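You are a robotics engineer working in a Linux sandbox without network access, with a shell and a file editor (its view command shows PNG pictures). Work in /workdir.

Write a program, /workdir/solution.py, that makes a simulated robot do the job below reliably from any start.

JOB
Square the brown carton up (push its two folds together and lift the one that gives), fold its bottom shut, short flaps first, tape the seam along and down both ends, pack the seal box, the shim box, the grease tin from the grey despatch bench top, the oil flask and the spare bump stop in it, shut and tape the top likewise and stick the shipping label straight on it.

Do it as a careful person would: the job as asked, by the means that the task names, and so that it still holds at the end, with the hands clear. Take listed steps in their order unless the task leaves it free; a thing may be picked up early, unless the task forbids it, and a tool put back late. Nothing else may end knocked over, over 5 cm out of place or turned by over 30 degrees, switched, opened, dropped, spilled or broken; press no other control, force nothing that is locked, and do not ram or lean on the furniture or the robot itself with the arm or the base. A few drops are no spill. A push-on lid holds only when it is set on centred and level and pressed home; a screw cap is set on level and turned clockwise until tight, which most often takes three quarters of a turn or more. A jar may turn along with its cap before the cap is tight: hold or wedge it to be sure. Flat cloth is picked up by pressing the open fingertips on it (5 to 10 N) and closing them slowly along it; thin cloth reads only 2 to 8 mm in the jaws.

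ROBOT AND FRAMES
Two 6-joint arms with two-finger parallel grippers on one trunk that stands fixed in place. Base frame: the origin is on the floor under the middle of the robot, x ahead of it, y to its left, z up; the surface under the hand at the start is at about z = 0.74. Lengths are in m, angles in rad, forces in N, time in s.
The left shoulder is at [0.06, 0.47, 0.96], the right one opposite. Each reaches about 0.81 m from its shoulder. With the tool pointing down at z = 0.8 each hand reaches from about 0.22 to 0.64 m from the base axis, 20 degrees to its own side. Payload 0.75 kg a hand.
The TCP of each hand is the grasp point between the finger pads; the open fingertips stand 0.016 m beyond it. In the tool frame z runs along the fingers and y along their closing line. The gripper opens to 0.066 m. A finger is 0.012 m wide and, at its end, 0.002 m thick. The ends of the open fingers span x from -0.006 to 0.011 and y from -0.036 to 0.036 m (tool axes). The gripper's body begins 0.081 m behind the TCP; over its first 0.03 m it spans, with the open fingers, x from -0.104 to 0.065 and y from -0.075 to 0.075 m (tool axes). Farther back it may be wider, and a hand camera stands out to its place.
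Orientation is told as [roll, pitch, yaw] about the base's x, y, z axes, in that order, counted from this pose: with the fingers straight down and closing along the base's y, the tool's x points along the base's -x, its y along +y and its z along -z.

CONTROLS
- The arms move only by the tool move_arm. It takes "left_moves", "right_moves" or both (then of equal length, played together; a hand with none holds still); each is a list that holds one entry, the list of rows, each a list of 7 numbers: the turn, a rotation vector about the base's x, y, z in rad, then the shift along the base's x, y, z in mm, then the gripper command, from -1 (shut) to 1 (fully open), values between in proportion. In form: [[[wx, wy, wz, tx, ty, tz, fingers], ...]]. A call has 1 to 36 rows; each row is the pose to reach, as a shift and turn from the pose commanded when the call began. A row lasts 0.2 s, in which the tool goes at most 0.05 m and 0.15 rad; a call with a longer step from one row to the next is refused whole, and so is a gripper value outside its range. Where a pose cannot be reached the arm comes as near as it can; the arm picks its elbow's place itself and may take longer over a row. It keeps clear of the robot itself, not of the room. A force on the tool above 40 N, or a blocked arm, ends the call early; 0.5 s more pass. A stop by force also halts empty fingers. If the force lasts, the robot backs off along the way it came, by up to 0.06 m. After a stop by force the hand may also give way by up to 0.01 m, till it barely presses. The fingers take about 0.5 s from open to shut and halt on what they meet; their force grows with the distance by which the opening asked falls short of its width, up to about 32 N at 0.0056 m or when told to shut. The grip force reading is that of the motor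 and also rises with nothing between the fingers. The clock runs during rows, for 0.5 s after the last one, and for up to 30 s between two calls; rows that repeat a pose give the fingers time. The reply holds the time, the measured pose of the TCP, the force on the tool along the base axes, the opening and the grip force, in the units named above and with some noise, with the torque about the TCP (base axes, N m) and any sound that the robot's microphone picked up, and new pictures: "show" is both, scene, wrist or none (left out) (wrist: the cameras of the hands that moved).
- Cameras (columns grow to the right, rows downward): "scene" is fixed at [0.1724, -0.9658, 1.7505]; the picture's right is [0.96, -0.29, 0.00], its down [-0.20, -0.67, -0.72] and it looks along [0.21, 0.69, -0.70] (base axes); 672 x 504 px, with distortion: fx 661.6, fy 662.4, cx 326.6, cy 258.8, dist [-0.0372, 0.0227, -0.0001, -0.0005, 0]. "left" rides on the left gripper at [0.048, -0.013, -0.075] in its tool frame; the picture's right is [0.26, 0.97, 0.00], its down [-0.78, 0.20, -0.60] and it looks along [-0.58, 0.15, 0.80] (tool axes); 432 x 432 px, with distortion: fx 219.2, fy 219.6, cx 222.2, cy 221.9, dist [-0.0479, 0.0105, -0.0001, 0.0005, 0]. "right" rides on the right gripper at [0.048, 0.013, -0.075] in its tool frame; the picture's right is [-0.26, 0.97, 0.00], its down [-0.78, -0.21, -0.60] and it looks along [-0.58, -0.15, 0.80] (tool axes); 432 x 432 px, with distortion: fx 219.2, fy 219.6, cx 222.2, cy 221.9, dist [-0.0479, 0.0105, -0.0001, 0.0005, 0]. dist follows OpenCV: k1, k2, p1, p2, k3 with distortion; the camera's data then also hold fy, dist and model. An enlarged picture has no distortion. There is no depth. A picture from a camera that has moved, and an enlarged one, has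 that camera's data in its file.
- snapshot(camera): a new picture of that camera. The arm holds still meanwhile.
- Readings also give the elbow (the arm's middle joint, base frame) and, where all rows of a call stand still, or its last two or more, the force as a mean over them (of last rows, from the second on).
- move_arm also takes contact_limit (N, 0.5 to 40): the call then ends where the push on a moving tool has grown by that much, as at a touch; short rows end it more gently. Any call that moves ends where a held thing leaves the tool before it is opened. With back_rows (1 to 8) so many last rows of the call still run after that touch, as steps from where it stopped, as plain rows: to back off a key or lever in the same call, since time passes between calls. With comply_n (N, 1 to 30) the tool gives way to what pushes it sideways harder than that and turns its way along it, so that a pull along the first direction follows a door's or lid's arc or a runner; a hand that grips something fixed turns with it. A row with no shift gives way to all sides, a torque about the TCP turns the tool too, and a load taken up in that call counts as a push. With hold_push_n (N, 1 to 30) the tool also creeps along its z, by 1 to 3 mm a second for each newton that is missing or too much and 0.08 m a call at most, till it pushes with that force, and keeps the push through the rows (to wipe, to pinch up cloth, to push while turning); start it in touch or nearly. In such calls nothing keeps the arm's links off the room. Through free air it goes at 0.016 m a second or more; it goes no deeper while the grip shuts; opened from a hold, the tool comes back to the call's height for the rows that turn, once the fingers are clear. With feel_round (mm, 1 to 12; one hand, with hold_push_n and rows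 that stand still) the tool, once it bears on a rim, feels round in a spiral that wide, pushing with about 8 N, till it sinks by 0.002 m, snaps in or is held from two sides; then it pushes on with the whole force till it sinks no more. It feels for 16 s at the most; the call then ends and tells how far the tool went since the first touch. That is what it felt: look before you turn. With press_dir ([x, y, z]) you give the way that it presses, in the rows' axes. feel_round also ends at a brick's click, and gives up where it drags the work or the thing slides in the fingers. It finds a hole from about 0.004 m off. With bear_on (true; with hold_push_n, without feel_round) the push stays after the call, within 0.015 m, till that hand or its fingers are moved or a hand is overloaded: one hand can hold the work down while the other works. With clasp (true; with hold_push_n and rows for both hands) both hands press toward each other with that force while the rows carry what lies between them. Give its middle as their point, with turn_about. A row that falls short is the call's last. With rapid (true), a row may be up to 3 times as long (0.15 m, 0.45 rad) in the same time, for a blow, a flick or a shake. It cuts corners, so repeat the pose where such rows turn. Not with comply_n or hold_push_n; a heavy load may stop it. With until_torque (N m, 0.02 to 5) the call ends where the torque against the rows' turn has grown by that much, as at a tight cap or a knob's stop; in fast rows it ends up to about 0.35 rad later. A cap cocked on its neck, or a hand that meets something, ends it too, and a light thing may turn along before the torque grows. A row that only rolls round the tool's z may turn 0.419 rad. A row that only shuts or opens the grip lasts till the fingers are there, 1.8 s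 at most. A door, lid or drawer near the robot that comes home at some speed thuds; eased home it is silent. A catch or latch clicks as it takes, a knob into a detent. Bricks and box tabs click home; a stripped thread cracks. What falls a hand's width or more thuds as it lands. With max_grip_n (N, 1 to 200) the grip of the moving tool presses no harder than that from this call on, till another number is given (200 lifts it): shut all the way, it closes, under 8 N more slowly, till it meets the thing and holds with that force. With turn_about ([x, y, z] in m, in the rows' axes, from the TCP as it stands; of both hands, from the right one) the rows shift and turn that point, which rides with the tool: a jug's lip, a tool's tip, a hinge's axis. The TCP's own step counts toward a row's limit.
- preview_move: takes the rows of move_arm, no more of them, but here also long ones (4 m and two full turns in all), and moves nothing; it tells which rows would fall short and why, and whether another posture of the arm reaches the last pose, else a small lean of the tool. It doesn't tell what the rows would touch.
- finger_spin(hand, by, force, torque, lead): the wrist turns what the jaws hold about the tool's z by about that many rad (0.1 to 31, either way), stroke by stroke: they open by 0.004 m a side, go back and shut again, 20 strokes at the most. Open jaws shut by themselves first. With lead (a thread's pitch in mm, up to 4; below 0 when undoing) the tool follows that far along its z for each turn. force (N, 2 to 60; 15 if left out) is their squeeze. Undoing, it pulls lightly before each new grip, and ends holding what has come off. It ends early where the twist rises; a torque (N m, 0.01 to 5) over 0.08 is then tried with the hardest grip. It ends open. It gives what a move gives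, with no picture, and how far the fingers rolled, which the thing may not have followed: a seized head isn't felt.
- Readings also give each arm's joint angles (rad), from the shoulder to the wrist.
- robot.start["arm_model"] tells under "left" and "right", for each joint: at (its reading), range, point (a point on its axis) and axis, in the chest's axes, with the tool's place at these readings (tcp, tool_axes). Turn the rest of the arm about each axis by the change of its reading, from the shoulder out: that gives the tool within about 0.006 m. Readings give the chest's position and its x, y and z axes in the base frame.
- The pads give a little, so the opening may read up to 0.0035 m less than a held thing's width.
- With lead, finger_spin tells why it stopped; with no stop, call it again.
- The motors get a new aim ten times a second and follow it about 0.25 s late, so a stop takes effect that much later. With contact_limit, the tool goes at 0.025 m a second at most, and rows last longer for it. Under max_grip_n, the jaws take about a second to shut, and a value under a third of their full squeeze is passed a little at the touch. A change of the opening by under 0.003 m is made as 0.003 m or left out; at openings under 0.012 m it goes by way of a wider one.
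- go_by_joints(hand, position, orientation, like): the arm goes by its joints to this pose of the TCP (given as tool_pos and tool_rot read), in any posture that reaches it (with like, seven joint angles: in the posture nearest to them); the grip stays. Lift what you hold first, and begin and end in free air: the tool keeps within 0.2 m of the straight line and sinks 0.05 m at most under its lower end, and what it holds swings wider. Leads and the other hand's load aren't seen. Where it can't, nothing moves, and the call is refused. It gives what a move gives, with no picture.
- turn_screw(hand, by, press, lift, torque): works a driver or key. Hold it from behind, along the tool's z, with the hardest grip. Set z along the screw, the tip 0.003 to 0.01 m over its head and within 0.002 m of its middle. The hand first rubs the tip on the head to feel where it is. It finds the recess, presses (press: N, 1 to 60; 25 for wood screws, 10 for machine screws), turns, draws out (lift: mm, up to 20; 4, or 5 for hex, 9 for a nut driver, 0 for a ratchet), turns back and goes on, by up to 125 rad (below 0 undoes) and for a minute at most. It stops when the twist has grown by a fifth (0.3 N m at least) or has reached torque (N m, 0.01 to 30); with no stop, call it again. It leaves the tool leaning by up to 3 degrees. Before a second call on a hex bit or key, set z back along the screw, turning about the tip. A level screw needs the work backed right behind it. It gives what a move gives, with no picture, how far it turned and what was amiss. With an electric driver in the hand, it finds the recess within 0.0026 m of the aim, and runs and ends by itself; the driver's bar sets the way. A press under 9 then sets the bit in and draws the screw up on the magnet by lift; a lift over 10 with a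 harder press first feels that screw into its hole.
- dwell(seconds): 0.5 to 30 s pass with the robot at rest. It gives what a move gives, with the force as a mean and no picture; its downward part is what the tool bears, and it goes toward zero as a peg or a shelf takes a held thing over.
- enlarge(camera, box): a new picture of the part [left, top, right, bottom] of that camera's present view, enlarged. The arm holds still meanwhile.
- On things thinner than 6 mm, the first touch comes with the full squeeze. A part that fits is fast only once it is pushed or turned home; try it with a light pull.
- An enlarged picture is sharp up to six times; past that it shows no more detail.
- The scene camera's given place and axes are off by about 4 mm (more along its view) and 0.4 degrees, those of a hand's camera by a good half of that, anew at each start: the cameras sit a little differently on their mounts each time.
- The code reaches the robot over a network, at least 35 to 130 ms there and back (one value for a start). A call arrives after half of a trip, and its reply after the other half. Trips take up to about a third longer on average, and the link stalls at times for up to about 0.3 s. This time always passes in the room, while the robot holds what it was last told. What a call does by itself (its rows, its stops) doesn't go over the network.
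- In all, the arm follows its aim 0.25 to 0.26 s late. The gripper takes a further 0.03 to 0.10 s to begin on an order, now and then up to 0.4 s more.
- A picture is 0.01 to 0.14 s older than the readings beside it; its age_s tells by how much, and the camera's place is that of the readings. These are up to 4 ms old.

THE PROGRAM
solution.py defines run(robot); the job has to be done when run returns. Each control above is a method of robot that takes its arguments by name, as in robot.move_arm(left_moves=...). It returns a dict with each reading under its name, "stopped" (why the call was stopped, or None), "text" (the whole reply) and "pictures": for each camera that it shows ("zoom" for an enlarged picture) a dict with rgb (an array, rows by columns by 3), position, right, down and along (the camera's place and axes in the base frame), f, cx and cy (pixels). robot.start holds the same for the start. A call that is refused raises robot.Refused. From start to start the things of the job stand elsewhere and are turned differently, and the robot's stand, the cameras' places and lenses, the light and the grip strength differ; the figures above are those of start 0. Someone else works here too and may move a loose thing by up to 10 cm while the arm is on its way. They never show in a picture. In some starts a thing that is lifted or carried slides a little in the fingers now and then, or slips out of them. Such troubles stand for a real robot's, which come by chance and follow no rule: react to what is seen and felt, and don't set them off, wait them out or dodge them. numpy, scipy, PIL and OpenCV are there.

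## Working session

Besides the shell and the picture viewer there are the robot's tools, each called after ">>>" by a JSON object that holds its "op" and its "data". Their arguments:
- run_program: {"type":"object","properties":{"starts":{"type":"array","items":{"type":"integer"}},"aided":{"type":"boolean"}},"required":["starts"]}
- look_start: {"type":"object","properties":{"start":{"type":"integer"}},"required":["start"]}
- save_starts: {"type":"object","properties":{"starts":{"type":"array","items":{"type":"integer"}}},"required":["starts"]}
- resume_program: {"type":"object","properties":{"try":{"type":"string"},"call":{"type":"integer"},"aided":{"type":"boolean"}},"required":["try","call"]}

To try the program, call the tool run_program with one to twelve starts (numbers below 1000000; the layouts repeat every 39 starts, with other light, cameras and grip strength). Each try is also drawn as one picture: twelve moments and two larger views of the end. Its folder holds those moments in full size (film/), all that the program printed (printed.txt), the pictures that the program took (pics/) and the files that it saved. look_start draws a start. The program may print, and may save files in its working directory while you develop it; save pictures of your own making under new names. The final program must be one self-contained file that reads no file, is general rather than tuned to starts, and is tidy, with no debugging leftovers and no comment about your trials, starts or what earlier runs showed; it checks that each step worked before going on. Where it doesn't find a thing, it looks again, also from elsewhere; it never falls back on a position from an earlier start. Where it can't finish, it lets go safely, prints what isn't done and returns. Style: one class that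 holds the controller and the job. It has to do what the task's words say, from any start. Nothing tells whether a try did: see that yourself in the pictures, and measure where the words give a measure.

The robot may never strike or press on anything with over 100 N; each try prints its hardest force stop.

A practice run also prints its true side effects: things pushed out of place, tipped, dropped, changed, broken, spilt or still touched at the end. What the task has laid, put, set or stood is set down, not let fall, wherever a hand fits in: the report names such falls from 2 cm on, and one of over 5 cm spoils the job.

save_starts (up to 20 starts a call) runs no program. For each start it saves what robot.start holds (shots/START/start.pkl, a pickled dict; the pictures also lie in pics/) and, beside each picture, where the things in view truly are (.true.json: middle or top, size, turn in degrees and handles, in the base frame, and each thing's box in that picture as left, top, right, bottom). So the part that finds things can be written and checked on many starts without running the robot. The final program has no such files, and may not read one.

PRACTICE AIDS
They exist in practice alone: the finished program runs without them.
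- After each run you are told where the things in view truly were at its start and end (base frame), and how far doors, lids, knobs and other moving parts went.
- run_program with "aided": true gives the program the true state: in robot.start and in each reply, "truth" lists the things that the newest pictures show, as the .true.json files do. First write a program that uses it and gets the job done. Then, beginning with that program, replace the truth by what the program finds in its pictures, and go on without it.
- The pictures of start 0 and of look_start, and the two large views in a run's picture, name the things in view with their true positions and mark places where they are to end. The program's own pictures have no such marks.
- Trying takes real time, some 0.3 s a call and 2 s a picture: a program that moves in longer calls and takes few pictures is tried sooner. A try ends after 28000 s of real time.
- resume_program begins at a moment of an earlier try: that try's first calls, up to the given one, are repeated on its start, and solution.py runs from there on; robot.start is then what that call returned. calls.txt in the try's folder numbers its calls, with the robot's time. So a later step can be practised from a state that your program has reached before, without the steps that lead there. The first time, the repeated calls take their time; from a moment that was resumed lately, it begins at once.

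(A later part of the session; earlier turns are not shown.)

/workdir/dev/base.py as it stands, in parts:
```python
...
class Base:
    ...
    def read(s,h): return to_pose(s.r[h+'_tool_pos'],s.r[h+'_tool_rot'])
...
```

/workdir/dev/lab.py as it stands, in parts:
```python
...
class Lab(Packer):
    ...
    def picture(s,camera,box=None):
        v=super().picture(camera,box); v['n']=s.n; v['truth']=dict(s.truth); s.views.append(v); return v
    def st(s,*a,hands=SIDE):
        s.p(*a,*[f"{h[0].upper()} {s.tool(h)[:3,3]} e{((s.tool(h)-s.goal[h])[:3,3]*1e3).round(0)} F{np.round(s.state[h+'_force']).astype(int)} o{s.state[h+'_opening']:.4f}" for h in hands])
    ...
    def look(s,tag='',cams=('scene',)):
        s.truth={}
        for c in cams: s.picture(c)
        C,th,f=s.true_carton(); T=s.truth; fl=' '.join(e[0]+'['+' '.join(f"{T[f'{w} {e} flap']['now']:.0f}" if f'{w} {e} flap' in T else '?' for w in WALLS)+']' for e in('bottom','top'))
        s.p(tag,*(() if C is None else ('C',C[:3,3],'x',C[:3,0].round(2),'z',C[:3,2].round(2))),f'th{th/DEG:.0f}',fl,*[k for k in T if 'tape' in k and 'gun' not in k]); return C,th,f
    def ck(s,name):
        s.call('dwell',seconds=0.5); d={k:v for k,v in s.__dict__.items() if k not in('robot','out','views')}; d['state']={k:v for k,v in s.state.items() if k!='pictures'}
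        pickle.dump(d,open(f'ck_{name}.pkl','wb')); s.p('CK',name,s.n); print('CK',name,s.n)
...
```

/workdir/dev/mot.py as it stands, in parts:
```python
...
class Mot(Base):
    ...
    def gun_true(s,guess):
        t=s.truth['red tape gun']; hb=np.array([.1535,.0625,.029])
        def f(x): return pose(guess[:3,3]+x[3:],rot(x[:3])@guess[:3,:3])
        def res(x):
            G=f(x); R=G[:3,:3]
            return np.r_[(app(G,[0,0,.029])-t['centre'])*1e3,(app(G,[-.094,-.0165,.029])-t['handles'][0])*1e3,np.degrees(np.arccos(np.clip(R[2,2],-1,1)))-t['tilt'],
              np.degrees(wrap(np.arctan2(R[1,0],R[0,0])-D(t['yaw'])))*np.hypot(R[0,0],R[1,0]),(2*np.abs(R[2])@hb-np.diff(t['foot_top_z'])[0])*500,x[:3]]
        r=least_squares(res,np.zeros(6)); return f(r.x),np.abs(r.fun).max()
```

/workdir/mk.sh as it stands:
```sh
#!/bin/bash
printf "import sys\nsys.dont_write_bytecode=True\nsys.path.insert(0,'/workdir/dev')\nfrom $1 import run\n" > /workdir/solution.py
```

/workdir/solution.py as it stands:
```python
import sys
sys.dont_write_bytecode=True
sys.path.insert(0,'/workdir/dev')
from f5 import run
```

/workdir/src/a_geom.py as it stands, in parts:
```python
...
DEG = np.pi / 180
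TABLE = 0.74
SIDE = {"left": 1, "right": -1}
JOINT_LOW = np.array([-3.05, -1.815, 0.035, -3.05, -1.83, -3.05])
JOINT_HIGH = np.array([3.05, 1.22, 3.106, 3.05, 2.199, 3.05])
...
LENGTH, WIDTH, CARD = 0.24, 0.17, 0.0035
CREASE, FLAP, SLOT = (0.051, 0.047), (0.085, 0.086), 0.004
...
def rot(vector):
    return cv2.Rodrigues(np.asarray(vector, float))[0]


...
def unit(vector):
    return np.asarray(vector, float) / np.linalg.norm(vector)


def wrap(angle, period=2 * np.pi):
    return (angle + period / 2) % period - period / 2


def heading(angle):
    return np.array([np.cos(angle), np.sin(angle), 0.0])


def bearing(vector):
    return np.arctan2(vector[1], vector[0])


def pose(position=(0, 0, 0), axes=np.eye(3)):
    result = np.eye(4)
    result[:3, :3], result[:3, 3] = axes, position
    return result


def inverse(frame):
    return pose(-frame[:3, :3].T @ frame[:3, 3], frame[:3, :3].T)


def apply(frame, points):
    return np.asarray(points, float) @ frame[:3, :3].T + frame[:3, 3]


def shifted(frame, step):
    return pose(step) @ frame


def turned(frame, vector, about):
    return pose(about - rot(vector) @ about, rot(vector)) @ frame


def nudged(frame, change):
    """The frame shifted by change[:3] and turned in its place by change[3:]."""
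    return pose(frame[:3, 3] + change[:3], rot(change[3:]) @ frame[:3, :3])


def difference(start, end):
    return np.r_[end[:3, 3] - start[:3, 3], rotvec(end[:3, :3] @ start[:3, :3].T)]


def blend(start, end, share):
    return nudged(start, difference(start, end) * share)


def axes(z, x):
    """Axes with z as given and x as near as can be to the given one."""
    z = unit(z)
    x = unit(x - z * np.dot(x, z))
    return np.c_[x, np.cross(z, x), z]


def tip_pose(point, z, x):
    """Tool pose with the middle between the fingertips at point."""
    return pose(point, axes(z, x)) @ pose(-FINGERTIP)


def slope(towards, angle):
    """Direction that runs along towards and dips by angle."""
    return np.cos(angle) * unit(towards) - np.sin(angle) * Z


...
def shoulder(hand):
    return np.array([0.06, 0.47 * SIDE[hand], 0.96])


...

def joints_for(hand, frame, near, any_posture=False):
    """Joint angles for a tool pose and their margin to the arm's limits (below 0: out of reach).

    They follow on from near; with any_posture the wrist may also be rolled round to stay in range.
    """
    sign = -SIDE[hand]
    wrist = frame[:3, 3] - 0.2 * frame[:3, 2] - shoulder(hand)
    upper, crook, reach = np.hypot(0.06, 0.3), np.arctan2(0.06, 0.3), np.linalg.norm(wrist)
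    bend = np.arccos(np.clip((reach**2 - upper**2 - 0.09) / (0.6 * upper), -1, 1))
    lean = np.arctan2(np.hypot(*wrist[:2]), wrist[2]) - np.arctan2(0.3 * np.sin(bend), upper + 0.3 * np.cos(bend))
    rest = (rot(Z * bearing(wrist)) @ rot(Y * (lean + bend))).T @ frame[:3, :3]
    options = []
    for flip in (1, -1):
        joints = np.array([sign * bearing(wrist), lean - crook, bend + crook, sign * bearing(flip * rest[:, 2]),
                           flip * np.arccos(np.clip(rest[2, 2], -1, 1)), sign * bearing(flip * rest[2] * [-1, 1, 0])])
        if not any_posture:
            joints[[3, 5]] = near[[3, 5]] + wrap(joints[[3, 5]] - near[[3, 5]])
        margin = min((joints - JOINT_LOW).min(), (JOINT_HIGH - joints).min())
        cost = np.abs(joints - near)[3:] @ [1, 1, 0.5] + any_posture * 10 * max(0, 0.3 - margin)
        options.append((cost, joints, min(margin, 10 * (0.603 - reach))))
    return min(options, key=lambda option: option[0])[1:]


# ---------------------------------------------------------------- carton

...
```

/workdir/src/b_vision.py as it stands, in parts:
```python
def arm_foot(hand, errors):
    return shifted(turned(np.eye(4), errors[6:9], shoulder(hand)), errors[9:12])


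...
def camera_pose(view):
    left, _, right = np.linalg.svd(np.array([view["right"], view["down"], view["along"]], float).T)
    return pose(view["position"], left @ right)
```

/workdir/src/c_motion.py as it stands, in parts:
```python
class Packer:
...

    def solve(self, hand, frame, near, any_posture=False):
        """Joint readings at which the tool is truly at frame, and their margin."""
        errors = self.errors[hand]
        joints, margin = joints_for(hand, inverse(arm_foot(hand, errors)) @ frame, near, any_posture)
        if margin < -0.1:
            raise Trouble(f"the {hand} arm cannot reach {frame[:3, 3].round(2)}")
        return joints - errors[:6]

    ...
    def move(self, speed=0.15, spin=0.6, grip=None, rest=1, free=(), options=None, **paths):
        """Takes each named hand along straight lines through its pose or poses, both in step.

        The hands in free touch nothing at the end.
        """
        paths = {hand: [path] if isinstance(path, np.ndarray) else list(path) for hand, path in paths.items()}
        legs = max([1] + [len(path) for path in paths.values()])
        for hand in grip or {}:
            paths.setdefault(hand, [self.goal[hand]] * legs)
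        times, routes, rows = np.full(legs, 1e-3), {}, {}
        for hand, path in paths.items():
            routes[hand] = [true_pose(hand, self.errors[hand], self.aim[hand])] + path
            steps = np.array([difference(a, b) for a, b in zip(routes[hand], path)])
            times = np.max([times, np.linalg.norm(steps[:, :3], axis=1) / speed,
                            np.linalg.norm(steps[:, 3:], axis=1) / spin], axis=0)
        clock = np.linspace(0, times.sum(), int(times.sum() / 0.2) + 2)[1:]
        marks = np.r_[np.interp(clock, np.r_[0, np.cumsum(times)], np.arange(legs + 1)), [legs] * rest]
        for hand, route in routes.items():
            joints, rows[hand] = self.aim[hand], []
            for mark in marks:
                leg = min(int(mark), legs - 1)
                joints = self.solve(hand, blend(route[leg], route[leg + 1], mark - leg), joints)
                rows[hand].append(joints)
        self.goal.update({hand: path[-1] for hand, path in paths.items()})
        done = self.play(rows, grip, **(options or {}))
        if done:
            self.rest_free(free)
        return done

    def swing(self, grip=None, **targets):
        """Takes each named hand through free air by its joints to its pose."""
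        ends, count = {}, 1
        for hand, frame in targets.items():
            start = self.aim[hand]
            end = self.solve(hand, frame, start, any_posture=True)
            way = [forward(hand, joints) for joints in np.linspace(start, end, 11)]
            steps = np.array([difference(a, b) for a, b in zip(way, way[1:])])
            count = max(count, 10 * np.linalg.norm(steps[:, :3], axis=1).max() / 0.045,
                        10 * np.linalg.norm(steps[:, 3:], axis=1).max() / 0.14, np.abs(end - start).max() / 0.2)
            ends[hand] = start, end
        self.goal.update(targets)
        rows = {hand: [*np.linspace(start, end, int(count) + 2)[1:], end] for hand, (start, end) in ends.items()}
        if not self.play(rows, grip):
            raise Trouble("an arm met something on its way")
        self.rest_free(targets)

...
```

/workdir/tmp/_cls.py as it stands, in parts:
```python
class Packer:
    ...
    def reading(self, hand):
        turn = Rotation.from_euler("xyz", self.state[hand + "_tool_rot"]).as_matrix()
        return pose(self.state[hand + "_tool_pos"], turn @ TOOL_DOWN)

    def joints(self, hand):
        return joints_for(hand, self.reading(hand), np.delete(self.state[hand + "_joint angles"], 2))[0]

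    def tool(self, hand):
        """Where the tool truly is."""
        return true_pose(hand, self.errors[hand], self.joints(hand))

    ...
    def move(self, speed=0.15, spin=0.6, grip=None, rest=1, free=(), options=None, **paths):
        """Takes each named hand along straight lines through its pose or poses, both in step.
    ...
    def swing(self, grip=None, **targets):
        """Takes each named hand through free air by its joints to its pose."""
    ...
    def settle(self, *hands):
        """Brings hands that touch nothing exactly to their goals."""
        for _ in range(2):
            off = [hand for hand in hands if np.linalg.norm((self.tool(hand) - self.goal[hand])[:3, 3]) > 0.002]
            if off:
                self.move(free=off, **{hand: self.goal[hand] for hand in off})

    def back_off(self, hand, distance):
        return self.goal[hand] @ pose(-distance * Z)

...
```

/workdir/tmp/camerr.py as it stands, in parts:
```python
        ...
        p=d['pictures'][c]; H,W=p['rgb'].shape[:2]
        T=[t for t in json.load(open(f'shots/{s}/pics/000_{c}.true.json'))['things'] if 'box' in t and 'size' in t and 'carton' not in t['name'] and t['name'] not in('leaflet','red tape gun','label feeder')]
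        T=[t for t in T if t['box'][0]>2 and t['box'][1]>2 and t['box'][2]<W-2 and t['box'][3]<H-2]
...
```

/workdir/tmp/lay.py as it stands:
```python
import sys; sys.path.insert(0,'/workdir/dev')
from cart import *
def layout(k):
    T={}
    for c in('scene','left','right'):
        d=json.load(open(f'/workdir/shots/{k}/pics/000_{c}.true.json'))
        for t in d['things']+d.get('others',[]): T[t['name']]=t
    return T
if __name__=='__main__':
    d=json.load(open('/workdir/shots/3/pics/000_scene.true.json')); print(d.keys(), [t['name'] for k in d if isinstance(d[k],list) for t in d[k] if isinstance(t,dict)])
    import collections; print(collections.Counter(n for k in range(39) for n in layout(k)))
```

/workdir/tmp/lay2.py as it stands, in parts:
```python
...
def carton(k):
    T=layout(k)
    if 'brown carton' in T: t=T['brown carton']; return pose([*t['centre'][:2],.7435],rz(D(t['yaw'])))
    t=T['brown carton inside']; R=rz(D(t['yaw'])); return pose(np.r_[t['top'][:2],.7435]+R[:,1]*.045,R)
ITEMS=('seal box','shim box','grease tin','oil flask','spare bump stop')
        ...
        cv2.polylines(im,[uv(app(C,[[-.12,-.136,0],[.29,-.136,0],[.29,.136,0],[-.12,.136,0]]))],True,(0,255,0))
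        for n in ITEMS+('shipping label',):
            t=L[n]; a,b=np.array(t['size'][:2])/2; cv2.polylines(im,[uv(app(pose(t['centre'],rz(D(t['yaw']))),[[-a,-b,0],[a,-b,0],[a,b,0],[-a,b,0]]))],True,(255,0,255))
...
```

```bash
cd /workdir/tmp; cat > lay3.py <<'EOF'
from lay2 import *
S=330; W,H=int(1.3*S),int(.66*S); ims=[]
uv=lambda P:np.round(np.c_[(.5-np.asarray(P)[:,1])*S,(.8-np.asarray(P)[:,0])*S]).astype(np.int32)
box=lambda T,a,b:uv(app(T,[[-a,-b,0],[a,-b,0],[a,b,0],[-a,b,0]]))
S=245; W,H=int(1.3*S),int(.66*S)
for k in range(39):
    im=np.full((H,W,3),255,np.uint8); L=layout(k); C=carton(k)
    cv2.fillPoly(im,[box(C@pose([.085,0,0]),.205,.136)],(225,200,160))
    for n,t in L.items():
        if n in ITEMS+('shipping label','label feeder','leaflet','red tape gun'):
            a,b=np.array(t['size'][:2])/2; cv2.polylines(im,[box(pose(t['centre'],rz(D(t['yaw']))),a,b)],True,(255,0,255) if n in ITEMS else (0,0,0))
    cv2.polylines(im,[box(pose([.35,-.08,0],rz(D(-25))),.124,.089)],True,(0,160,0))
    cv2.line(im,*map(tuple,uv([[.225,.4],[.225,-.8]])),(0,0,255)); cv2.putText(im,str(k),(5,20),0,.6,(255,0,0),1); cv2.rectangle(im,(0,0),(W,H),(0,0,0)); ims.append(im)
ims.append(ims[0]*0)
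cv2.imwrite('m1.png',np.vstack([np.hstack(ims[i:i+5]) for i in range(0,40,5)])[...,::-1])
EOF
python3 lay3.py
```

```text
(no output)
```

View /workdir/tmp/m1.png

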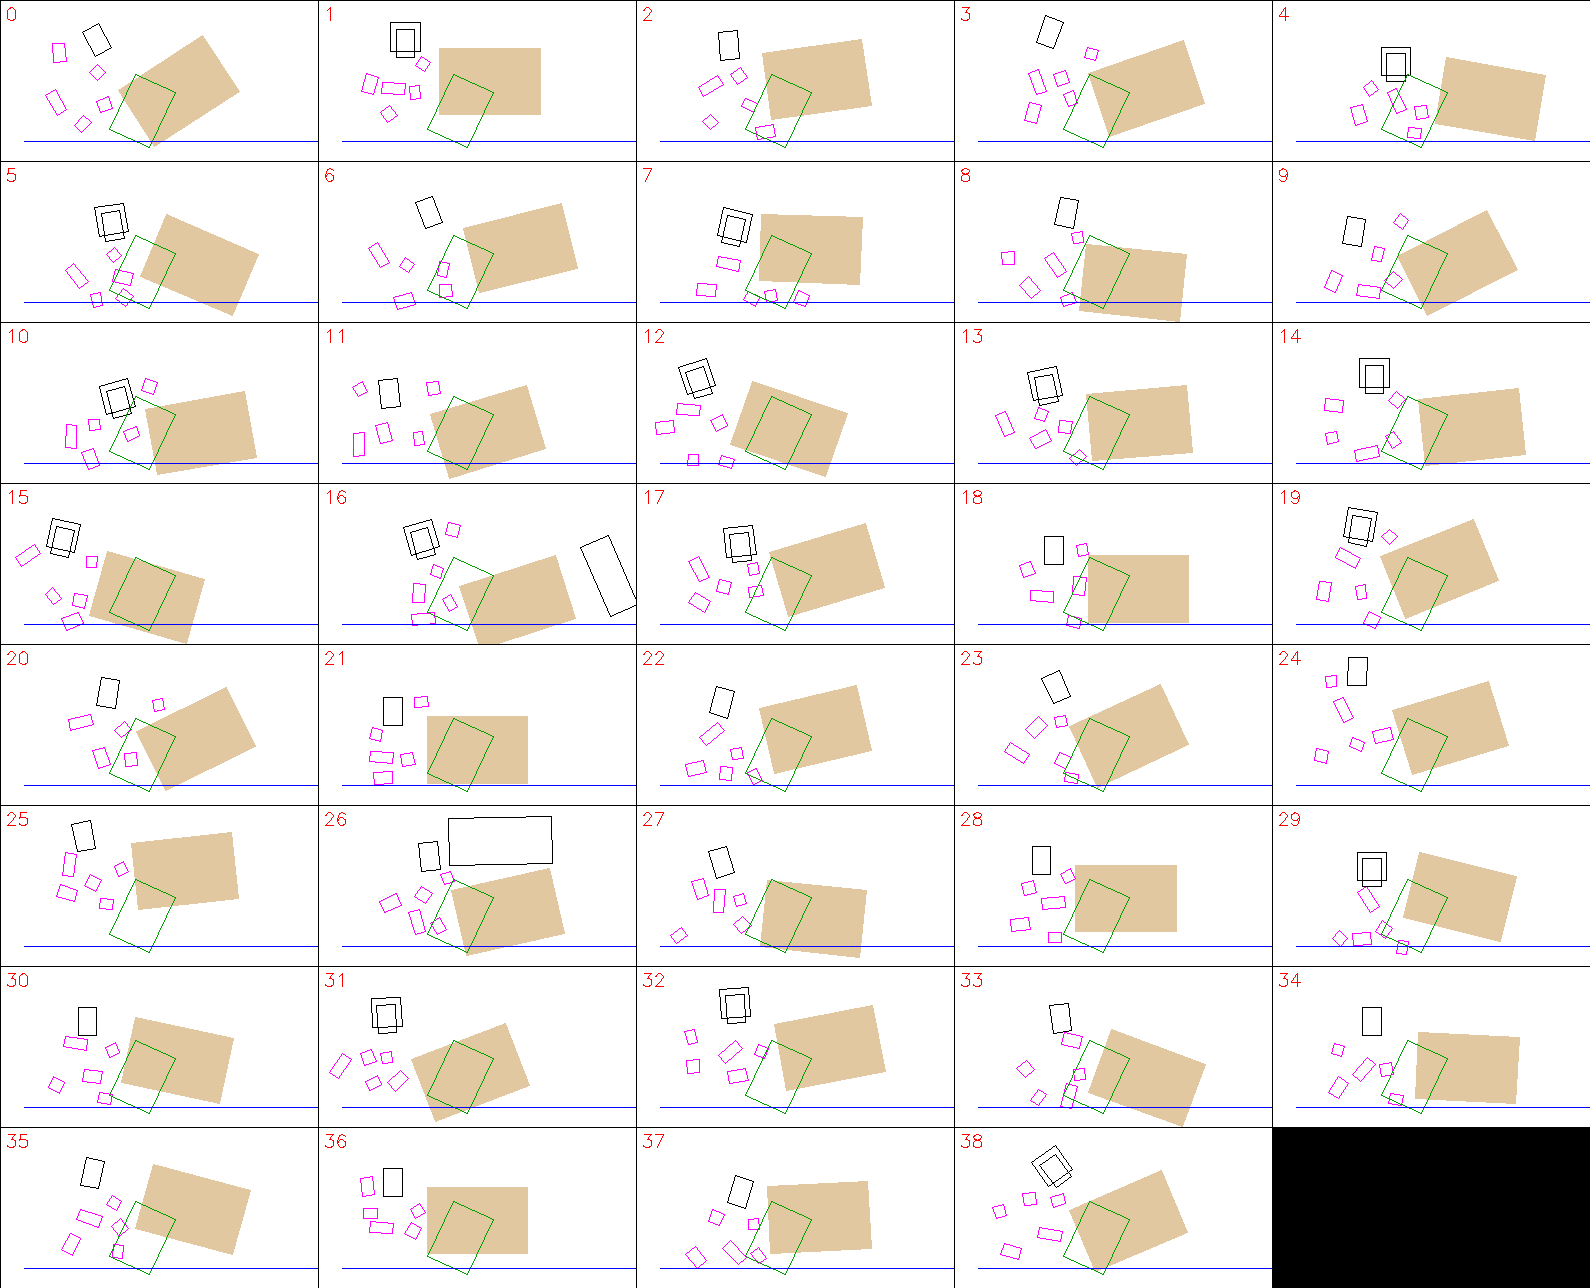

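```bash
cd /workdir; grep -l gun dev/e*.py; cat dev/e6.py; sed -n 85,95p dev/mot.py; sed -n 1,14p dev/e7.py
```

```text
dev/e2.py
dev/e6.py
dev/e7.py
dev/e8.py
dev/e9.py
from mot import *
ROLLER=np.array([.1415,-.05,.029])
def run(robot):
    s=Mot(robot); s.begin(21); h='right'
    G=pose([0.399,-0.498,0.74],rz(D(5)))
    b=D(20); grasp=pose([-0.045,-0.0165,0.027],frame([np.sin(b),0,-np.cos(b)],x=-X))
    T=G@grasp
    s.go(h,shift(T,Z*.12)); s.move(right=shift(T,Z*.04),hold=1,grip={h:0.4}); s.settle(right=shift(T,Z*.04))
    s.move(right=shift(s.aim(h),-Z*.04),v=.08,hold=1); s.settle(right=T); s.st(hands=[h]); s.snap(h)
    s.move(grip={h:-1},hold=5); s.st(hands=[h]); s.snap(h); s.ck('grasp')
    s.move(right=shift(s.aim(h),Z*.15),v=.08,hold=3); s.st(hands=[h]); s.snap(h); s.snap('scene'); s.p(s.truth['red tape gun'])
    def gun(p,psi,along=Y):   # roller centre at p, moving along
        zg=np.cross(along,Z)*-1; into=-Z; lay=-along
        xg=into*np.cos(psi)-lay*np.sin(psi); R=np.c_[xg,np.cross(zg,xg),zg]
        return pose(p-R@ROLLER,R)@grasp
    Tl=pose([0.37,0.02,0.77],frame([0,-.5,-.87],x=-Z))
    s.go('left',shift(Tl,Z*.1)); s.move(left=shift(Tl,-Z*.012),v=.08,hold=1)
    p=np.array([0.40,-0.30,0.766])
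    s.move(right=gun(p+Z*.1,D(-30)),hold=2); s.st(); s.snap(h); s.snap('scene'); s.p(s.truth['red tape gun'],s.q(h)); s.ck('above')
    s.save()
    def gun_true(s,guess):
        t=s.truth['red tape gun']; hb=np.array([.1535,.0625,.029])
        def f(x): return pose(guess[:3,3]+x[3:],rot(x[:3])@guess[:3,:3])
        def res(x):
            G=f(x); R=G[:3,:3]
            return np.r_[(app(G,[0,0,.029])-t['centre'])*1e3,(app(G,[-.094,-.0165,.029])-t['handles'][0])*1e3,np.degrees(np.arccos(np.clip(R[2,2],-1,1)))-t['tilt'],
              np.degrees(wrap(np.arctan2(R[1,0],R[0,0])-D(t['yaw'])))*np.hypot(R[0,0],R[1,0]),(2*np.abs(R[2])@hb-np.diff(t['foot_top_z'])[0])*500,x[:3]]
        r=least_squares(res,np.zeros(6)); return f(r.x),np.abs(r.fun).max()
from mot import *
ROLLER=np.array([.1415,-.05,.029])
def run(robot):
    s=Mot(robot); s.load('011','above'); h='right'
    b=D(36); s.grasp=pose([-0.045,-0.0165,0.027],frame([np.sin(b),0,-np.cos(b)],x=-X))
    def gun(p,psi,along=Y):   # roller centre at p, moving along
        zg=np.cross(along,Z)*-1; into=-Z; lay=-along
        xg=into*np.cos(psi)-lay*np.sin(psi); R=np.c_[xg,np.cross(zg,xg),zg]
        return pose(p-R@ROLLER,R)@s.grasp
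    def obs(tag,upd=False):
        s.zoom('scene',app(s.tool(h)@inv(s.grasp),ROLLER),0.09); G,e=s.gun_true(s.tool(h)@inv(s.grasp)); g=inv(G)@s.tool(h)
        s.st(tag,'roller',app(G,ROLLER),'grasp',(g[:3,3]*1e3).round(0),np.degrees(rvec(g[:3,:3]@s.grasp[:3,:3].T)).round(0),round(e,1),hands=[h]); s.p(s.r['right_ft_torque'],s.angles()[:40],[k for k in s.truth if 'tape' in k])
        if upd: s.grasp=g
    obs('start',True)
```

```bash
cd /workdir
cat > dev/g.py <<'EOF'
from lab import *
ROLLER=np.array([.1415,-.05,.029])
HEAD=-35*DEG
class G(Lab):
    def dry(s): return 'Fake' in str(s.robot)
    def upright(s,tag='',guess=None):
        C,th,f=s.look(tag)
        if C is None or s.dry(): return guess
        x=unit(C[:3,0]*[1,1,0]); x*=np.sign(x@heading(HEAD)); return pose(C[:3,3],axes(Z,x))
    def fold_frame(s,F):
        c=s.truth.get('carton')
        if c: R=rot(Z*c['yaw']*DEG); F=pose(np.r_[c['centre'][:2],TABLE]-R[:,0]*.12,R)
        return F
    def square(s,F):
        def stop(x,z,e): return F@tip_pose([x-.006*np.sin(e),0,z+.006*np.cos(e)],slope(X,e),X)
        def poke(x,z,e=47*DEG): return F@tip_pose([LENGTH+WIDTH+x+.006*np.sin(e),0,z+.006*np.cos(e)],slope(-X,e),-Z)
        def hook(corner,push=0.,lift=0.):
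            dip=68*DEG; R=axes(slope(-X,dip),-Y)
            top=np.array([LENGTH+WIDTH*np.cos(corner)-0.066/np.sin(dip)-push,0,2*CARD+WIDTH*np.sin(corner)+lift])
            return F@pose(top+0.033*np.array([np.sin(dip),0,-np.cos(dip)]),R)@pose(-FINGERTIP)
        e0,e1=73*DEG,51*DEG
        s.swing(left=stop(-.012,.08,e0),right=poke(.012,.08))
        s.move(left=stop(-.012,.008,e0),right=poke(.012,.008),free=SIDE); s.settle(*SIDE)
        s.move(left=stop(-.012,0,e0),right=poke(.012,.0015),speed=.015); s.st('down')
        s.move(left=stop(.010,-.001,e0),right=poke(-.012,.0015),speed=.03); s.st('push'); s.look()
        for t in(6,12,20,30,45,60,75):
            t*=DEG; push=np.interp(t/DEG,[0,12,30,50],[.014,.022,.022,.008]); e=np.interp(t/DEG,[30,70],[e0,e1])
            s.move(left=stop(.008,-.001,e),right=poke(WIDTH*(np.cos(t)-1)-push,WIDTH*np.sin(t)-.002),speed=.05); s.st(); s.look(f'{t/DEG:.0f}')
        s.move(left=stop(.002,0,e1),right=[poke(WIDTH*(np.cos(t)-1),WIDTH*np.sin(t)) for t in np.array([65,55,45,35,25])*DEG][-1],speed=.1)
        s.move(right=shifted(s.goal['right'],F[:3,:3]@[.04,0,.02]),speed=.1,free=['right']); C,th,f=s.look('released'); th=max(th,15*DEG)
        s.move(right=shifted(s.goal['right'],Z*.07),free=['right']); s.swing(right=hook(th,-.02,.06))
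        s.move(right=[hook(th,-.02,0),hook(th,.004,0)],speed=.08); s.st('hooked'); s.look()
        def arc(a,b,n=8):
            return [hook(t*DEG,np.interp(t,[70,95,137],[.006,.004,0]),np.interp(t,[30,70,88,137],[.003,0,-.012,-.012])) for t in np.linspace(a,b,n)[1:]]
        s.move(right=arc(th/DEG,92),speed=.08); s.st(); s.look('92')
        s.move(left=[stop(-.02,.008,e1),stop(-.07,.08,e1),stop(-.14,.18,e1)],free=['left']); s.st(); s.look('alone')
        s.move(right=arc(92,137),speed=.06,rest=4); s.st(); s.look('137')
        s.move(right=[hook(t*DEG,.0,np.interp(t,[90,137],[.012,-.004])) for t in np.linspace(137,90,8)[1:]],speed=.08)
        s.move(right=shifted(s.goal['right'],[0,-.05,.06]),free=['right']); return s.look('free')[0]
    def stand(s,C,place):
        mid=C[:3,3]; long=unit(C[:3,0]*[1,1,0]); P0=pose(mid,axes(-np.cross(Z,long),long))
        up=P0[:3,:3].T@Z
        def hold(h,P,gap=0,tilt=0): return P@tip_pose(-SIDE[h]*X*(LENGTH/2+CARD+gap)+up*.03,slope(SIDE[h]*X,tilt),-Z)
        s.swing(**{h:shifted(hold(h,P0,.05),Z*.08) for h in SIDE}); s.move(**{h:hold(h,P0,.015) for h in SIDE},free=SIDE); s.settle(*SIDE)
        s.move(**{h:hold(h,P0,-.002) for h in SIDE},speed=.04,rest=1); o=dict(hold_push_n=3,clasp=True)
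        s.move(**{h:s.goal[h] for h in SIDE},rest=6,options=o); s.st('clasp')
        def at(a,extra=0):
            P=turned(P0,-long*a,mid); P[2,3]=TABLE+(WIDTH/2+CARD)*np.cos(a)+(CREASE[0]+FLAP[0])*np.sin(a)+extra; return P
        way=[at(a*DEG,.025) for a in(0,15,30,45,60,75,90)]
        s.move(**{h:[hold(h,P,-.002) for P in way] for h in SIDE},speed=.08,spin=.4,options=o); s.st(); s.look('90')
        tilt=35*DEG; way=[blend(way[-1],shifted(place,Z*.025),k) for k in np.linspace(0,1,7)[1:]]
        s.move(**{h:[hold(h,P,-.002+.006*np.sin(tilt*k),tilt*k) for P,k in zip(way,np.linspace(0,1,7)[1:])] for h in SIDE},speed=.08,spin=.4,options=o); s.st(); s.look('yawed')
        s.move(**{h:hold(h,place,.001,tilt) for h in SIDE},speed=.03,options=o); s.st(); s.look('down')
        s.move(**{h:hold(h,place,.035,tilt) for h in SIDE},speed=.08,free=SIDE); s.st()
        s.move(**{h:shifted(hold(h,place,.035,tilt),Z*.14) for h in SIDE},free=SIDE); return s.upright('stood',place)
    def on_flap(s,K,side,angle,r,lean,along=0.,press=0.):
        """tips on the outer face of upper flap side (0..3), finger line along its crease"""
        out=heading((side-1)*np.pi/2); short=side%2; z=-np.sin(lean)*out-np.cos(lean)*Z; x=-np.cos(lean)*out+np.sin(lean)*Z
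        run,face=np.cos(angle)*Z-np.sin(angle)*out,np.cos(angle)*out+np.sin(angle)*Z
        p=out*(LENGTH if short else WIDTH)/2+Z*CREASE[short]+r*run+face*(CARD+.006*abs(x@face)-press)+along*(Y if short else X)
        return p,z,x
    def short_flaps(s,K,top=137):
        def at(h,a,press=0.,r=.06):
            p,z,x=s.on_flap(K,2+SIDE[h],a*DEG,r,18*DEG,press=press); return K@tip_pose(p,z,x*(1 if h=='right' else 1))
        s.swing(**{h:shifted(at(h,0,-.025),Z*.06) for h in SIDE}); s.move(**{h:at(h,0,-.012) for h in SIDE},free=SIDE)
        for a,b in((0,45),(45,90),(90,115),(115,top)):
            s.move(**{h:[at(h,t) for t in np.linspace(a,b,5)] for h in SIDE},speed=.06); s.st(); s.look(f'short {b}')
        s.move(**{h:at(h,top,.004) for h in SIDE},speed=.06,rest=5); s.st(); s.look()
        s.move(**{h:[at(h,t) for t in np.linspace(top,70,5)] for h in SIDE},speed=.08)
        s.move(**{h:shifted(s.goal[h],Z*.11) for h in SIDE},free=SIDE); return s.upright('shorts',K)
    def straddle(s,K,a,press=0.,r=.056,along=-.03):
        p,_,_=s.on_flap(K,2,a*DEG,r,0); a*=DEG; face=np.array([0,np.cos(a),np.sin(a)])
        p=Y*WIDTH/2+Z*CREASE[0]+r*np.array([0,-np.sin(a),np.cos(a)])+face*(CARD+.003*np.sin(a)-press)-Y*.033+X*along
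        return K@tip_pose(p,slope(X,62*DEG),-Z)
    def long_flaps(s,K):
        def right(a,press=0.): return K@tip_pose(*s.on_flap(K,0,a*DEG,.056,50*DEG,along=.025,press=press)[:2],-Z)
        s.swing(left=shifted(s.straddle(K,0,-.025),Z*.06),right=shifted(right(0,-.03),Z*.06)); s.move(left=s.straddle(K,0,-.012),right=right(0,-.012),free=SIDE)
        for a,b in((0,30),(30,60),(60,90)):
            T=np.linspace(a,b,5); s.move(left=[s.straddle(K,max(0,t-8*np.sin(t*2*DEG))) for t in T],right=[right(t) for t in T],speed=.06); s.st(); s.look(f'long {b}')
        s.move(left=s.straddle(K,90,.008),right=right(90,.003),speed=.03); s.st(); s.look()
        s.move(right=[s.back_off('right',.04),shifted(s.back_off('right',.15),Z*.05)],free=['right']); s.st(); return s.upright('held',K)
    def gun_true(s,guess):
        t=s.truth['red tape gun']; hb=np.array([.1535,.0625,.029])
        def res(x):
            G=nudged(guess,x); R=G[:3,:3]
            return np.r_[(apply(G,[0,0,.029])-t['centre'])*1e3,(apply(G,[-.094,-.0165,.029])-t['handles'][0])*1e3,np.degrees(np.arccos(np.clip(R[2,2],-1,1)))-t['tilt'],
              np.degrees(wrap(np.arctan2(R[1,0],R[0,0])-DEG*t['yaw']))*np.hypot(R[0,0],R[1,0]),(2*np.abs(R[2])@hb-np.diff(t['foot_top_z'])[0])*500,x[3:]]
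        return nudged(guess,least_squares(res,np.zeros(6)).x)
    def take_gun(s,G,b=36*DEG):
        s.home=G; s.grasp=pose([-.049,-.0165,.025],axes([np.sin(b),0,-np.cos(b)],-X)); T=G@s.grasp
        s.swing(right=T@pose(-Z*.04)@np.eye(4)+np.outer([0,0,.1,0],[0,0,0,1]),grip={'right':.4}); s.move(right=T@pose(-Z*.03),free=['right']); s.move(right=T,speed=.05)
        s.move(grip={'right':-1},rest=5); s.st('grasp',hands=['right'])
        s.move(right=shifted(T,Z*.2),speed=.1,free=['right'])
    def gun_obs(s,tag='',update=False,r=.1):
        P=apply(s.tool('right')@inverse(s.grasp),ROLLER); p=s.robot.start['pictures']['scene'] if 'scene' in s.robot.start.get('pictures',{}) else None
        if not hasattr(s,'sc'): s.sc={k:v for k,v in s.picture('scene').items() if k not in('rgb','truth')}
        q=apply(inverse(camera_pose(s.sc)),P); u=q[:2]/q[2]*s.sc['f']+[s.sc['cx'],s.sc['cy']]; w=r/q[2]*s.sc['f']; u=np.clip(u,w,[672-w,504-w])
        s.picture('scene',np.r_[u-w,u+w])
        if 'red tape gun' in s.truth and not s.dry():
            G=s.gun_true(s.tool('right')@inverse(s.grasp)); g=inverse(G)@s.tool('right')
            s.st(tag,'roller',apply(inverse(s.K)@G,ROLLER),'slip',(difference(s.grasp,g)*[1e3,1e3,1e3,57,57,57]).round(0))
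            if update: s.grasp=g
        else: s.st(tag)
        s.p([(k,v) for k,v in s.truth.items() if 'tape' in k and 'gun' not in k]) if any('tape' in k and 'gun' not in k for k in s.truth) else 0
    def gun(s,K,x,z,gamma):
        """roller centre at (x,0,z) of the carton, the gun pointing gamma above its x"""
        R=axes(-Y,slope(X,-gamma*DEG)); return K@pose(np.array([x,0,z])-R@ROLLER,R)@s.grasp
EOF
cat > dev/f7.py <<'EOF'
from g import *
def run(robot):
    s=G(robot,21); F=pose([0.37,0.055,TABLE],rot(-Z*np.pi/2))
    C=s.square(F); s.ck('squared')
    if s.dry(): C=pose([.37,-.06,.829],axes(-X,-Y))
    s.K=s.stand(C,pose([.35,-.09,TABLE+.136],rot(Z*HEAD))); s.ck('stood')
    s.K=s.short_flaps(s.K); s.ck('shorts')
    s.K=s.long_flaps(s.K); s.ck('longs')
    s.take_gun(pose([0.399,-0.498,0.74],rot(Z*5*DEG)))
    s.swing(right=s.gun(s.K,.17,.12,-85)); s.gun_obs('up',True); s.ck('gun')
    if s.dry():
        for a in((.14,0,-85),(.13,.07,-85),(0,.07,-60),(-.135,.07,-35),(-.137,0,-35),(-.137,-.02,-60)): s.move(right=s.gun(s.K,*a))
EOF
cd dev; timeout 100 python3 dry.py f7 21; cd ..; ./mk.sh f7
```

```text
CK squared 38Traceback (most recent call last):
  File "/workdir/dev/dry.py", line 32, in <module>
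    importlib.import_module(sys.argv[1]).run(f); print('dry ok',f.r['time_s'])
    ~~~~~~~~~~~~~~~~~~~~~~~~~~~~~~~~~~~~~~~~^^^
  File "/workdir/dev/f7.py", line 6, in run
    s.K=s.stand(C,pose([.35,-.09,TABLE+.136],rot(Z*HEAD))); s.ck('stood')
        ~~~~~~~^^^^^^^^^^^^^^^^^^^^^^^^^^^^^^^^^^^^^^^^^^^
  File "/workdir/dev/g.py", line 50, in stand
    s.move(**{h:[hold(h,P,-.002) for P in way] for h in SIDE},speed=.08,spin=.4,options=o); s.st(); s.look('90')
    ~~~~~~^^^^^^^^^^^^^^^^^^^^^^^^^^^^^^^^^^^^^^^^^^^^^^^^^^^^^^^^^^^^^^^^^^^^^^^^^^^^^^^^
  File "/workdir/tmp/_cls.py", line 92, in move
    joints = self.solve(hand, blend(route[leg], route[leg + 1], mark - leg), joints)
  File "/workdir/tmp/_cls.py", line 38, in solve
    raise Trouble(f"the {hand} arm cannot reach {frame[:3, 3].round(2)}")
lab.Trouble: the left arm cannot reach [0.4  0.08 0.94]
```

```bash
cd /workdir; sed -i 's/slope(SIDE\[h\]\*X,tilt),-Z)$/slope(SIDE[h]*X,tilt),Z)/' dev/g.py; cat > dev/dryq.py <<'EOF'
import sys,runpy,numpy as np
import lab
_p=lab.Lab.call
def call(s,name,**k):
    r=_p(s,name,**k)
    if name=='move_arm': print(s.n,*[f"{h[0]}{s.joints(h).round(1)} m{lab.joints_for(h,s.reading(h),s.joints(h))[1]:.2f}" for h in lab.SIDE if h+'_moves' in k])
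    return r
lab.Lab.call=call
sys.argv=sys.argv[:]; runpy.run_path('/workdir/dev/dry.py',run_name='__main__')
EOF
cd dev; timeout 100 python3 dryq.py f7 21 2>&1 | sed -n '19,100p' | tr -s ' ' | cut -c1-150 | awk 'NR%2==0 || /CK|DRY|Trouble/'
```

```text
31 l[0.4 0. 2.1 0.9 0.9 1.4] m1.02
35 r[0.6 0.2 1.8 0.4 1. 0.5] m1.03
CK squared 38
40 l[ 0.5 0.7 2. 2.1 1.4 -1.3] m0.48 r[ 0.2 0.7 2.2 1.8 1.5 -1.3] m0.51
42 l[ 0.5 0.7 2. 2.1 1.4 -1.3] m0.48 r[ 0.2 0.7 2.2 1.8 1.5 -1.3] m0.51
44 l[ 0.5 0.8 2. 2.1 1.3 -1.2] m0.47 r[ 0.2 0.7 2.2 1.8 1.5 -1.3] m0.50
Traceback (most recent call last):
 File "/workdir/dev/f7.py", line 6, in run
 s.move(**{h:[hold(h,P,-.002+.006*np.sin(tilt*k),tilt*k) for P,k in zip(way,np.linspace(0,1,7)[1:])] for h in SIDE},speed=.08,spin=.4,options=o); s.st
 File "/workdir/tmp/_cls.py", line 92, in move
 File "/workdir/tmp/_cls.py", line 38, in solve
 raise Trouble(f"the {hand} arm cannot reach {frame[:3, 3].round(2)}")
lab.Trouble: the left arm cannot reach [0.31 0.05 0.9 ]
```

```bash
cd /workdir; python3 - <<'EOF'
s=open('src/a_geom.py').read()
a=s.index('def joints_for(hand'); b=s.index('# ---------------------------------------------------------------- carton')
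s=s[:a]+'''def postures(hand, frame):
    """The two sets of joint angles for a tool pose, and how far the wrist is from the shoulder."""
    sign = -SIDE[hand]
    wrist = frame[:3, 3] - 0.2 * frame[:3, 2] - shoulder(hand)
    upper, crook, reach = np.hypot(0.06, 0.3), np.arctan2(0.06, 0.3), np.linalg.norm(wrist)
    bend = np.arccos(np.clip((reach**2 - upper**2 - 0.09) / (0.6 * upper), -1, 1))
    lean = np.arctan2(np.hypot(*wrist[:2]), wrist[2]) - np.arctan2(0.3 * np.sin(bend), upper + 0.3 * np.cos(bend))
    rest = (rot(Z * bearing(wrist)) @ rot(Y * (lean + bend))).T @ frame[:3, :3]
    return np.array([[sign * bearing(wrist), lean - crook, bend + crook, sign * bearing(flip * rest[:, 2]),
                      flip * np.arccos(np.clip(rest[2, 2], -1, 1)), sign * bearing(flip * rest[2] * [-1, 1, 0])]
                     for flip in (1, -1)]), reach


def joints_for(hand, frame, near):
    """Joint angles for a tool pose that follow on from near, and their margin (below 0: out of reach)."""
    options, reach = postures(hand, frame)
    options[:, [3, 5]] = near[[3, 5]] + wrap(options[:, [3, 5]] - near[[3, 5]])
    joints = min(options, key=lambda option: np.abs(option - near)[3:] @ [1, 1, 0.5])
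    return joints, min((joints - JOINT_LOW).min(), (JOINT_HIGH - joints).min(), 10 * (0.603 - reach))


def best_posture(hand, frames, near):
    """Joint angles for the first pose from which the others can be run through, and the least margin on the way."""
    options = []
    for first in postures(hand, frames[0])[0]:
        joints, least = joints_for(hand, frames[0], first)
        for start, end in zip(frames, frames[1:]):
            for share in (0.25, 0.5, 0.75, 1):
                joints, margin = joints_for(hand, blend(start, end, share), joints)
                least = min(least, margin)
        options.append((np.abs(first - near)[3:] @ [1, 1, 0.5] - 30 * min(least, 0.3), first, least))
    return min(options, key=lambda option: option[0])[1:]


'''+s[b:]
open('src/a_geom.py','w').write(s)
s=open('src/c_motion.py').read()
s=s.replace('''    def solve(self, hand, frame, near, any_posture=False):
        """Joint readings at which the tool is truly at frame, and their margin."""
        errors = self.errors[hand]
        joints, margin = joints_for(hand, inverse(arm_foot(hand, errors)) @ frame, near, any_posture)
''','''    def solve(self, hand, frame, near):
        """Joint readings at which the tool is truly at frame."""
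        errors = self.errors[hand]
        joints, margin = joints_for(hand, inverse(arm_foot(hand, errors)) @ frame, near)
''')
s=s.replace('''        """Takes each named hand through free air by its joints to its pose."""
        ends, count = {}, 1
        for hand, frame in targets.items():
            start = self.aim[hand]
            end = self.solve(hand, frame, start, any_posture=True)
''','''        """Takes each named hand through free air by its joints to its pose.

        Given several poses, it goes to the first in a posture that suits the others too.
        """
        ends, count = {}, 1
        for hand, frames in targets.items():
            start, frames = self.aim[hand], np.reshape(frames, (-1, 4, 4))
            end = self.solve(hand, frames[0], best_posture(hand, frames, start)[0])
            self.goal[hand] = frames[0]
''').replace('''            ends[hand] = start, end
        self.goal.update(targets)
''','''            ends[hand] = start, end
''')
s=s.replace('''        paths = {hand: [path] if isinstance(path, np.ndarray) else list(path) for hand, path in paths.items()}''','''        paths = {hand: list(np.reshape(path, (-1, 4, 4))) for hand, path in paths.items()}''')
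open('src/c_motion.py','w').write(s)
s=open('dev/g.py').read()
a=s.index("        s.swing(**{h:shifted(hold(h,P0,.05)"); b=s.index("        s.move(**{h:hold(h,place,.001,tilt)")
s=s[:a]+'''        def at(a,extra=0):
            P=turned(P0,-long*a,mid); P[2,3]=TABLE+(WIDTH/2+CARD)*np.cos(a)+(CREASE[0]+FLAP[0])*np.sin(a)+extra; return P
        way=[at(a*DEG,.025) for a in(0,15,30,45,60,75,90)]; tilt=35*DEG; shares=np.linspace(0,1,7)[1:]
        turn={h:[hold(h,P,-.002) for P in way] for h in SIDE}
        yaw={h:[hold(h,blend(way[-1],shifted(place,Z*.025),k),-.002+.006*np.sin(tilt*k),tilt*k) for k in shares] for h in SIDE}
        s.swing(**{h:[shifted(hold(h,P0,.05),Z*.08)]+turn[h]+yaw[h] for h in SIDE}); s.move(**{h:hold(h,P0,.015) for h in SIDE},free=SIDE); s.settle(*SIDE)
        s.move(**{h:hold(h,P0,-.002) for h in SIDE},speed=.04,rest=1); o=dict(hold_push_n=3,clasp=True)
        s.move(**{h:s.goal[h] for h in SIDE},rest=6,options=o); s.st('clasp')
        s.move(**turn,speed=.08,spin=.4,options=o); s.st(); s.look('90')
        s.move(**yaw,speed=.08,spin=.4,options=o); s.st(); s.look('yawed')
'''+s[b:]
open('dev/g.py','w').write(s)
EOF
cd dev; timeout 100 python3 dryq.py f7 21 2>&1 | sed -n '28,100p' | tr -s ' ' | cut -c1-150 | awk 'NR%2==0 || /CK|DRY|Trouble/'
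```

```text
41 l[ 0.5 0.7 2.1 -1. -1.4 1.9] m0.38 r[ 0.2 0.7 2.2 1.8 1.6 -1.3] m0.51
43 l[ 0.5 0.8 2. -1. -1.4 1.9] m0.42 r[ 0.2 0.7 2.2 1.8 1.5 -1.3] m0.50
Traceback (most recent call last):
 File "/workdir/dev/f7.py", line 6, in run
 s.move(**turn,speed=.08,spin=.4,options=o); s.st(); s.look('90')
 File "/workdir/tmp/_cls.py", line 92, in move
 File "/workdir/tmp/_cls.py", line 38, in solve
 raise Trouble(f"the {hand} arm cannot reach {frame[:3, 3].round(2)}")
lab.Trouble: the left arm cannot reach [0.4 0.08 0.94]
```

```bash
cd /workdir; sed -i 's/slope(SIDE\[h\]\*X,tilt),Z)$/slope(SIDE[h]*X,tilt),-SIDE[h]*Z)/' dev/g.py; cd dev; timeout 100 python3 dryq.py f7 21 2>&1 | sed -n '30,100p' | tr -s ' ' | cut -c1-150 | awk 'NR%2==0 || /CK|DRY|Trouble/'
```

```text
DRY left margin -0.15 [ 0.417 0.275 2.173 -3.132 0.371 3.198] [0.523 0.265 0.905]
DRY left margin -0.16 [ 0.417 0.289 2.176 -3.205 0.437 3.142] [0.524 0.258 0.908]
DRY left margin -0.22 [ 0.416 0.302 2.179 -3.275 0.502 3.082] [0.525 0.251 0.912]
DRY left margin -0.29 [ 0.416 0.316 2.181 -3.342 0.567 3.019] [0.524 0.242 0.915]
DRY left margin -0.36 [ 0.415 0.329 2.183 -3.408 0.632 2.955] [0.521 0.233 0.919]
DRY left margin -0.42 [ 0.414 0.343 2.185 -3.473 0.696 2.889] [0.517 0.224 0.921]
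DRY left margin -0.49 [ 0.413 0.357 2.186 -3.537 0.759 2.822] [0.512 0.214 0.924]
DRY left margin -0.55 [ 0.412 0.371 2.187 -3.601 0.822 2.755] [0.506 0.204 0.926]
DRY left margin -0.61 [ 0.411 0.384 2.187 -3.665 0.884 2.687] [0.498 0.195 0.929]
DRY left margin -0.68 [ 0.411 0.398 2.188 -3.728 0.946 2.619] [0.488 0.185 0.93 ]
DRY left margin -0.74 [ 0.41 0.412 2.188 -3.792 1.007 2.55 ] [0.478 0.177 0.932]
DRY left margin -0.8 [ 0.41 0.425 2.188 -3.855 1.067 2.481] [0.466 0.168 0.933]
DRY left margin -0.87 [ 0.41 0.438 2.188 -3.918 1.127 2.412] [0.453 0.161 0.934]
DRY left margin -0.93 [ 0.41 0.452 2.187 -3.981 1.187 2.343] [0.44 0.154 0.935]
DRY left margin -0.99 [ 0.411 0.465 2.187 -4.043 1.246 2.273] [0.425 0.149 0.936]
DRY left margin -1.06 [ 0.412 0.477 2.187 -4.106 1.305 2.204] [0.41 0.144 0.936]
DRY left margin -1.12 [ 0.413 0.49 2.187 -4.168 1.363 2.134] [0.394 0.141 0.937]
DRY left margin -1.18 [ 0.414 0.503 2.187 -4.23 1.422 2.064] [0.378 0.139 0.938]
DRY left margin -1.24 [ 0.415 0.515 2.187 -4.291 1.48 1.994] [0.361 0.139 0.938]
39 l[ 0.4 0.5 2.2 -4.3 1.5 2. ] m-1.24 r[ 0.1 0.5 2.2 1.6 1.6 -1.1] m0.63
DRY left margin -1.24 [ 0.415 0.515 2.187 -4.291 1.48 1.994] [0.361 0.139 0.938]
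40 l[ 0.4 0.5 2.2 -4.3 1.5 2. ] m-1.24 r[ 0.1 0.5 2.2 1.6 1.6 -1.1] m0.63
 File "/workdir/dev/dryq.py", line 9, in <module>
 ~~~~~~~~~~~~~~^^^^^^^^^^^^^^^^^^^^^^^^^^^^^^^^^^^^^^^^^^^
 File "<frozen runpy>", line 98, in _run_module_code
 File "/workdir/dev/dry.py", line 32, in <module>
 ~~~~~~~~~~~~~~~~~~~~~~~~~~~~~~~~~~~~~~~~^^^
 s.K=s.stand(C,pose([.35,-.09,TABLE+.136],rot(Z*HEAD))); s.ck('stood')
 File "/workdir/dev/g.py", line 49, in stand
 ~~~~~~^^^^^^^^^^^^^^^^^^^^^^^^^^^^^^^^^^^^^^^^^^^^^^^
 joints = self.solve(hand, blend(route[leg], route[leg + 1], mark - leg), joints)
 raise Trouble(f"the {hand} arm cannot reach {frame[:3, 3].round(2)}")
lab.Trouble: the left arm cannot reach [0.36 0.12 0.92]
```

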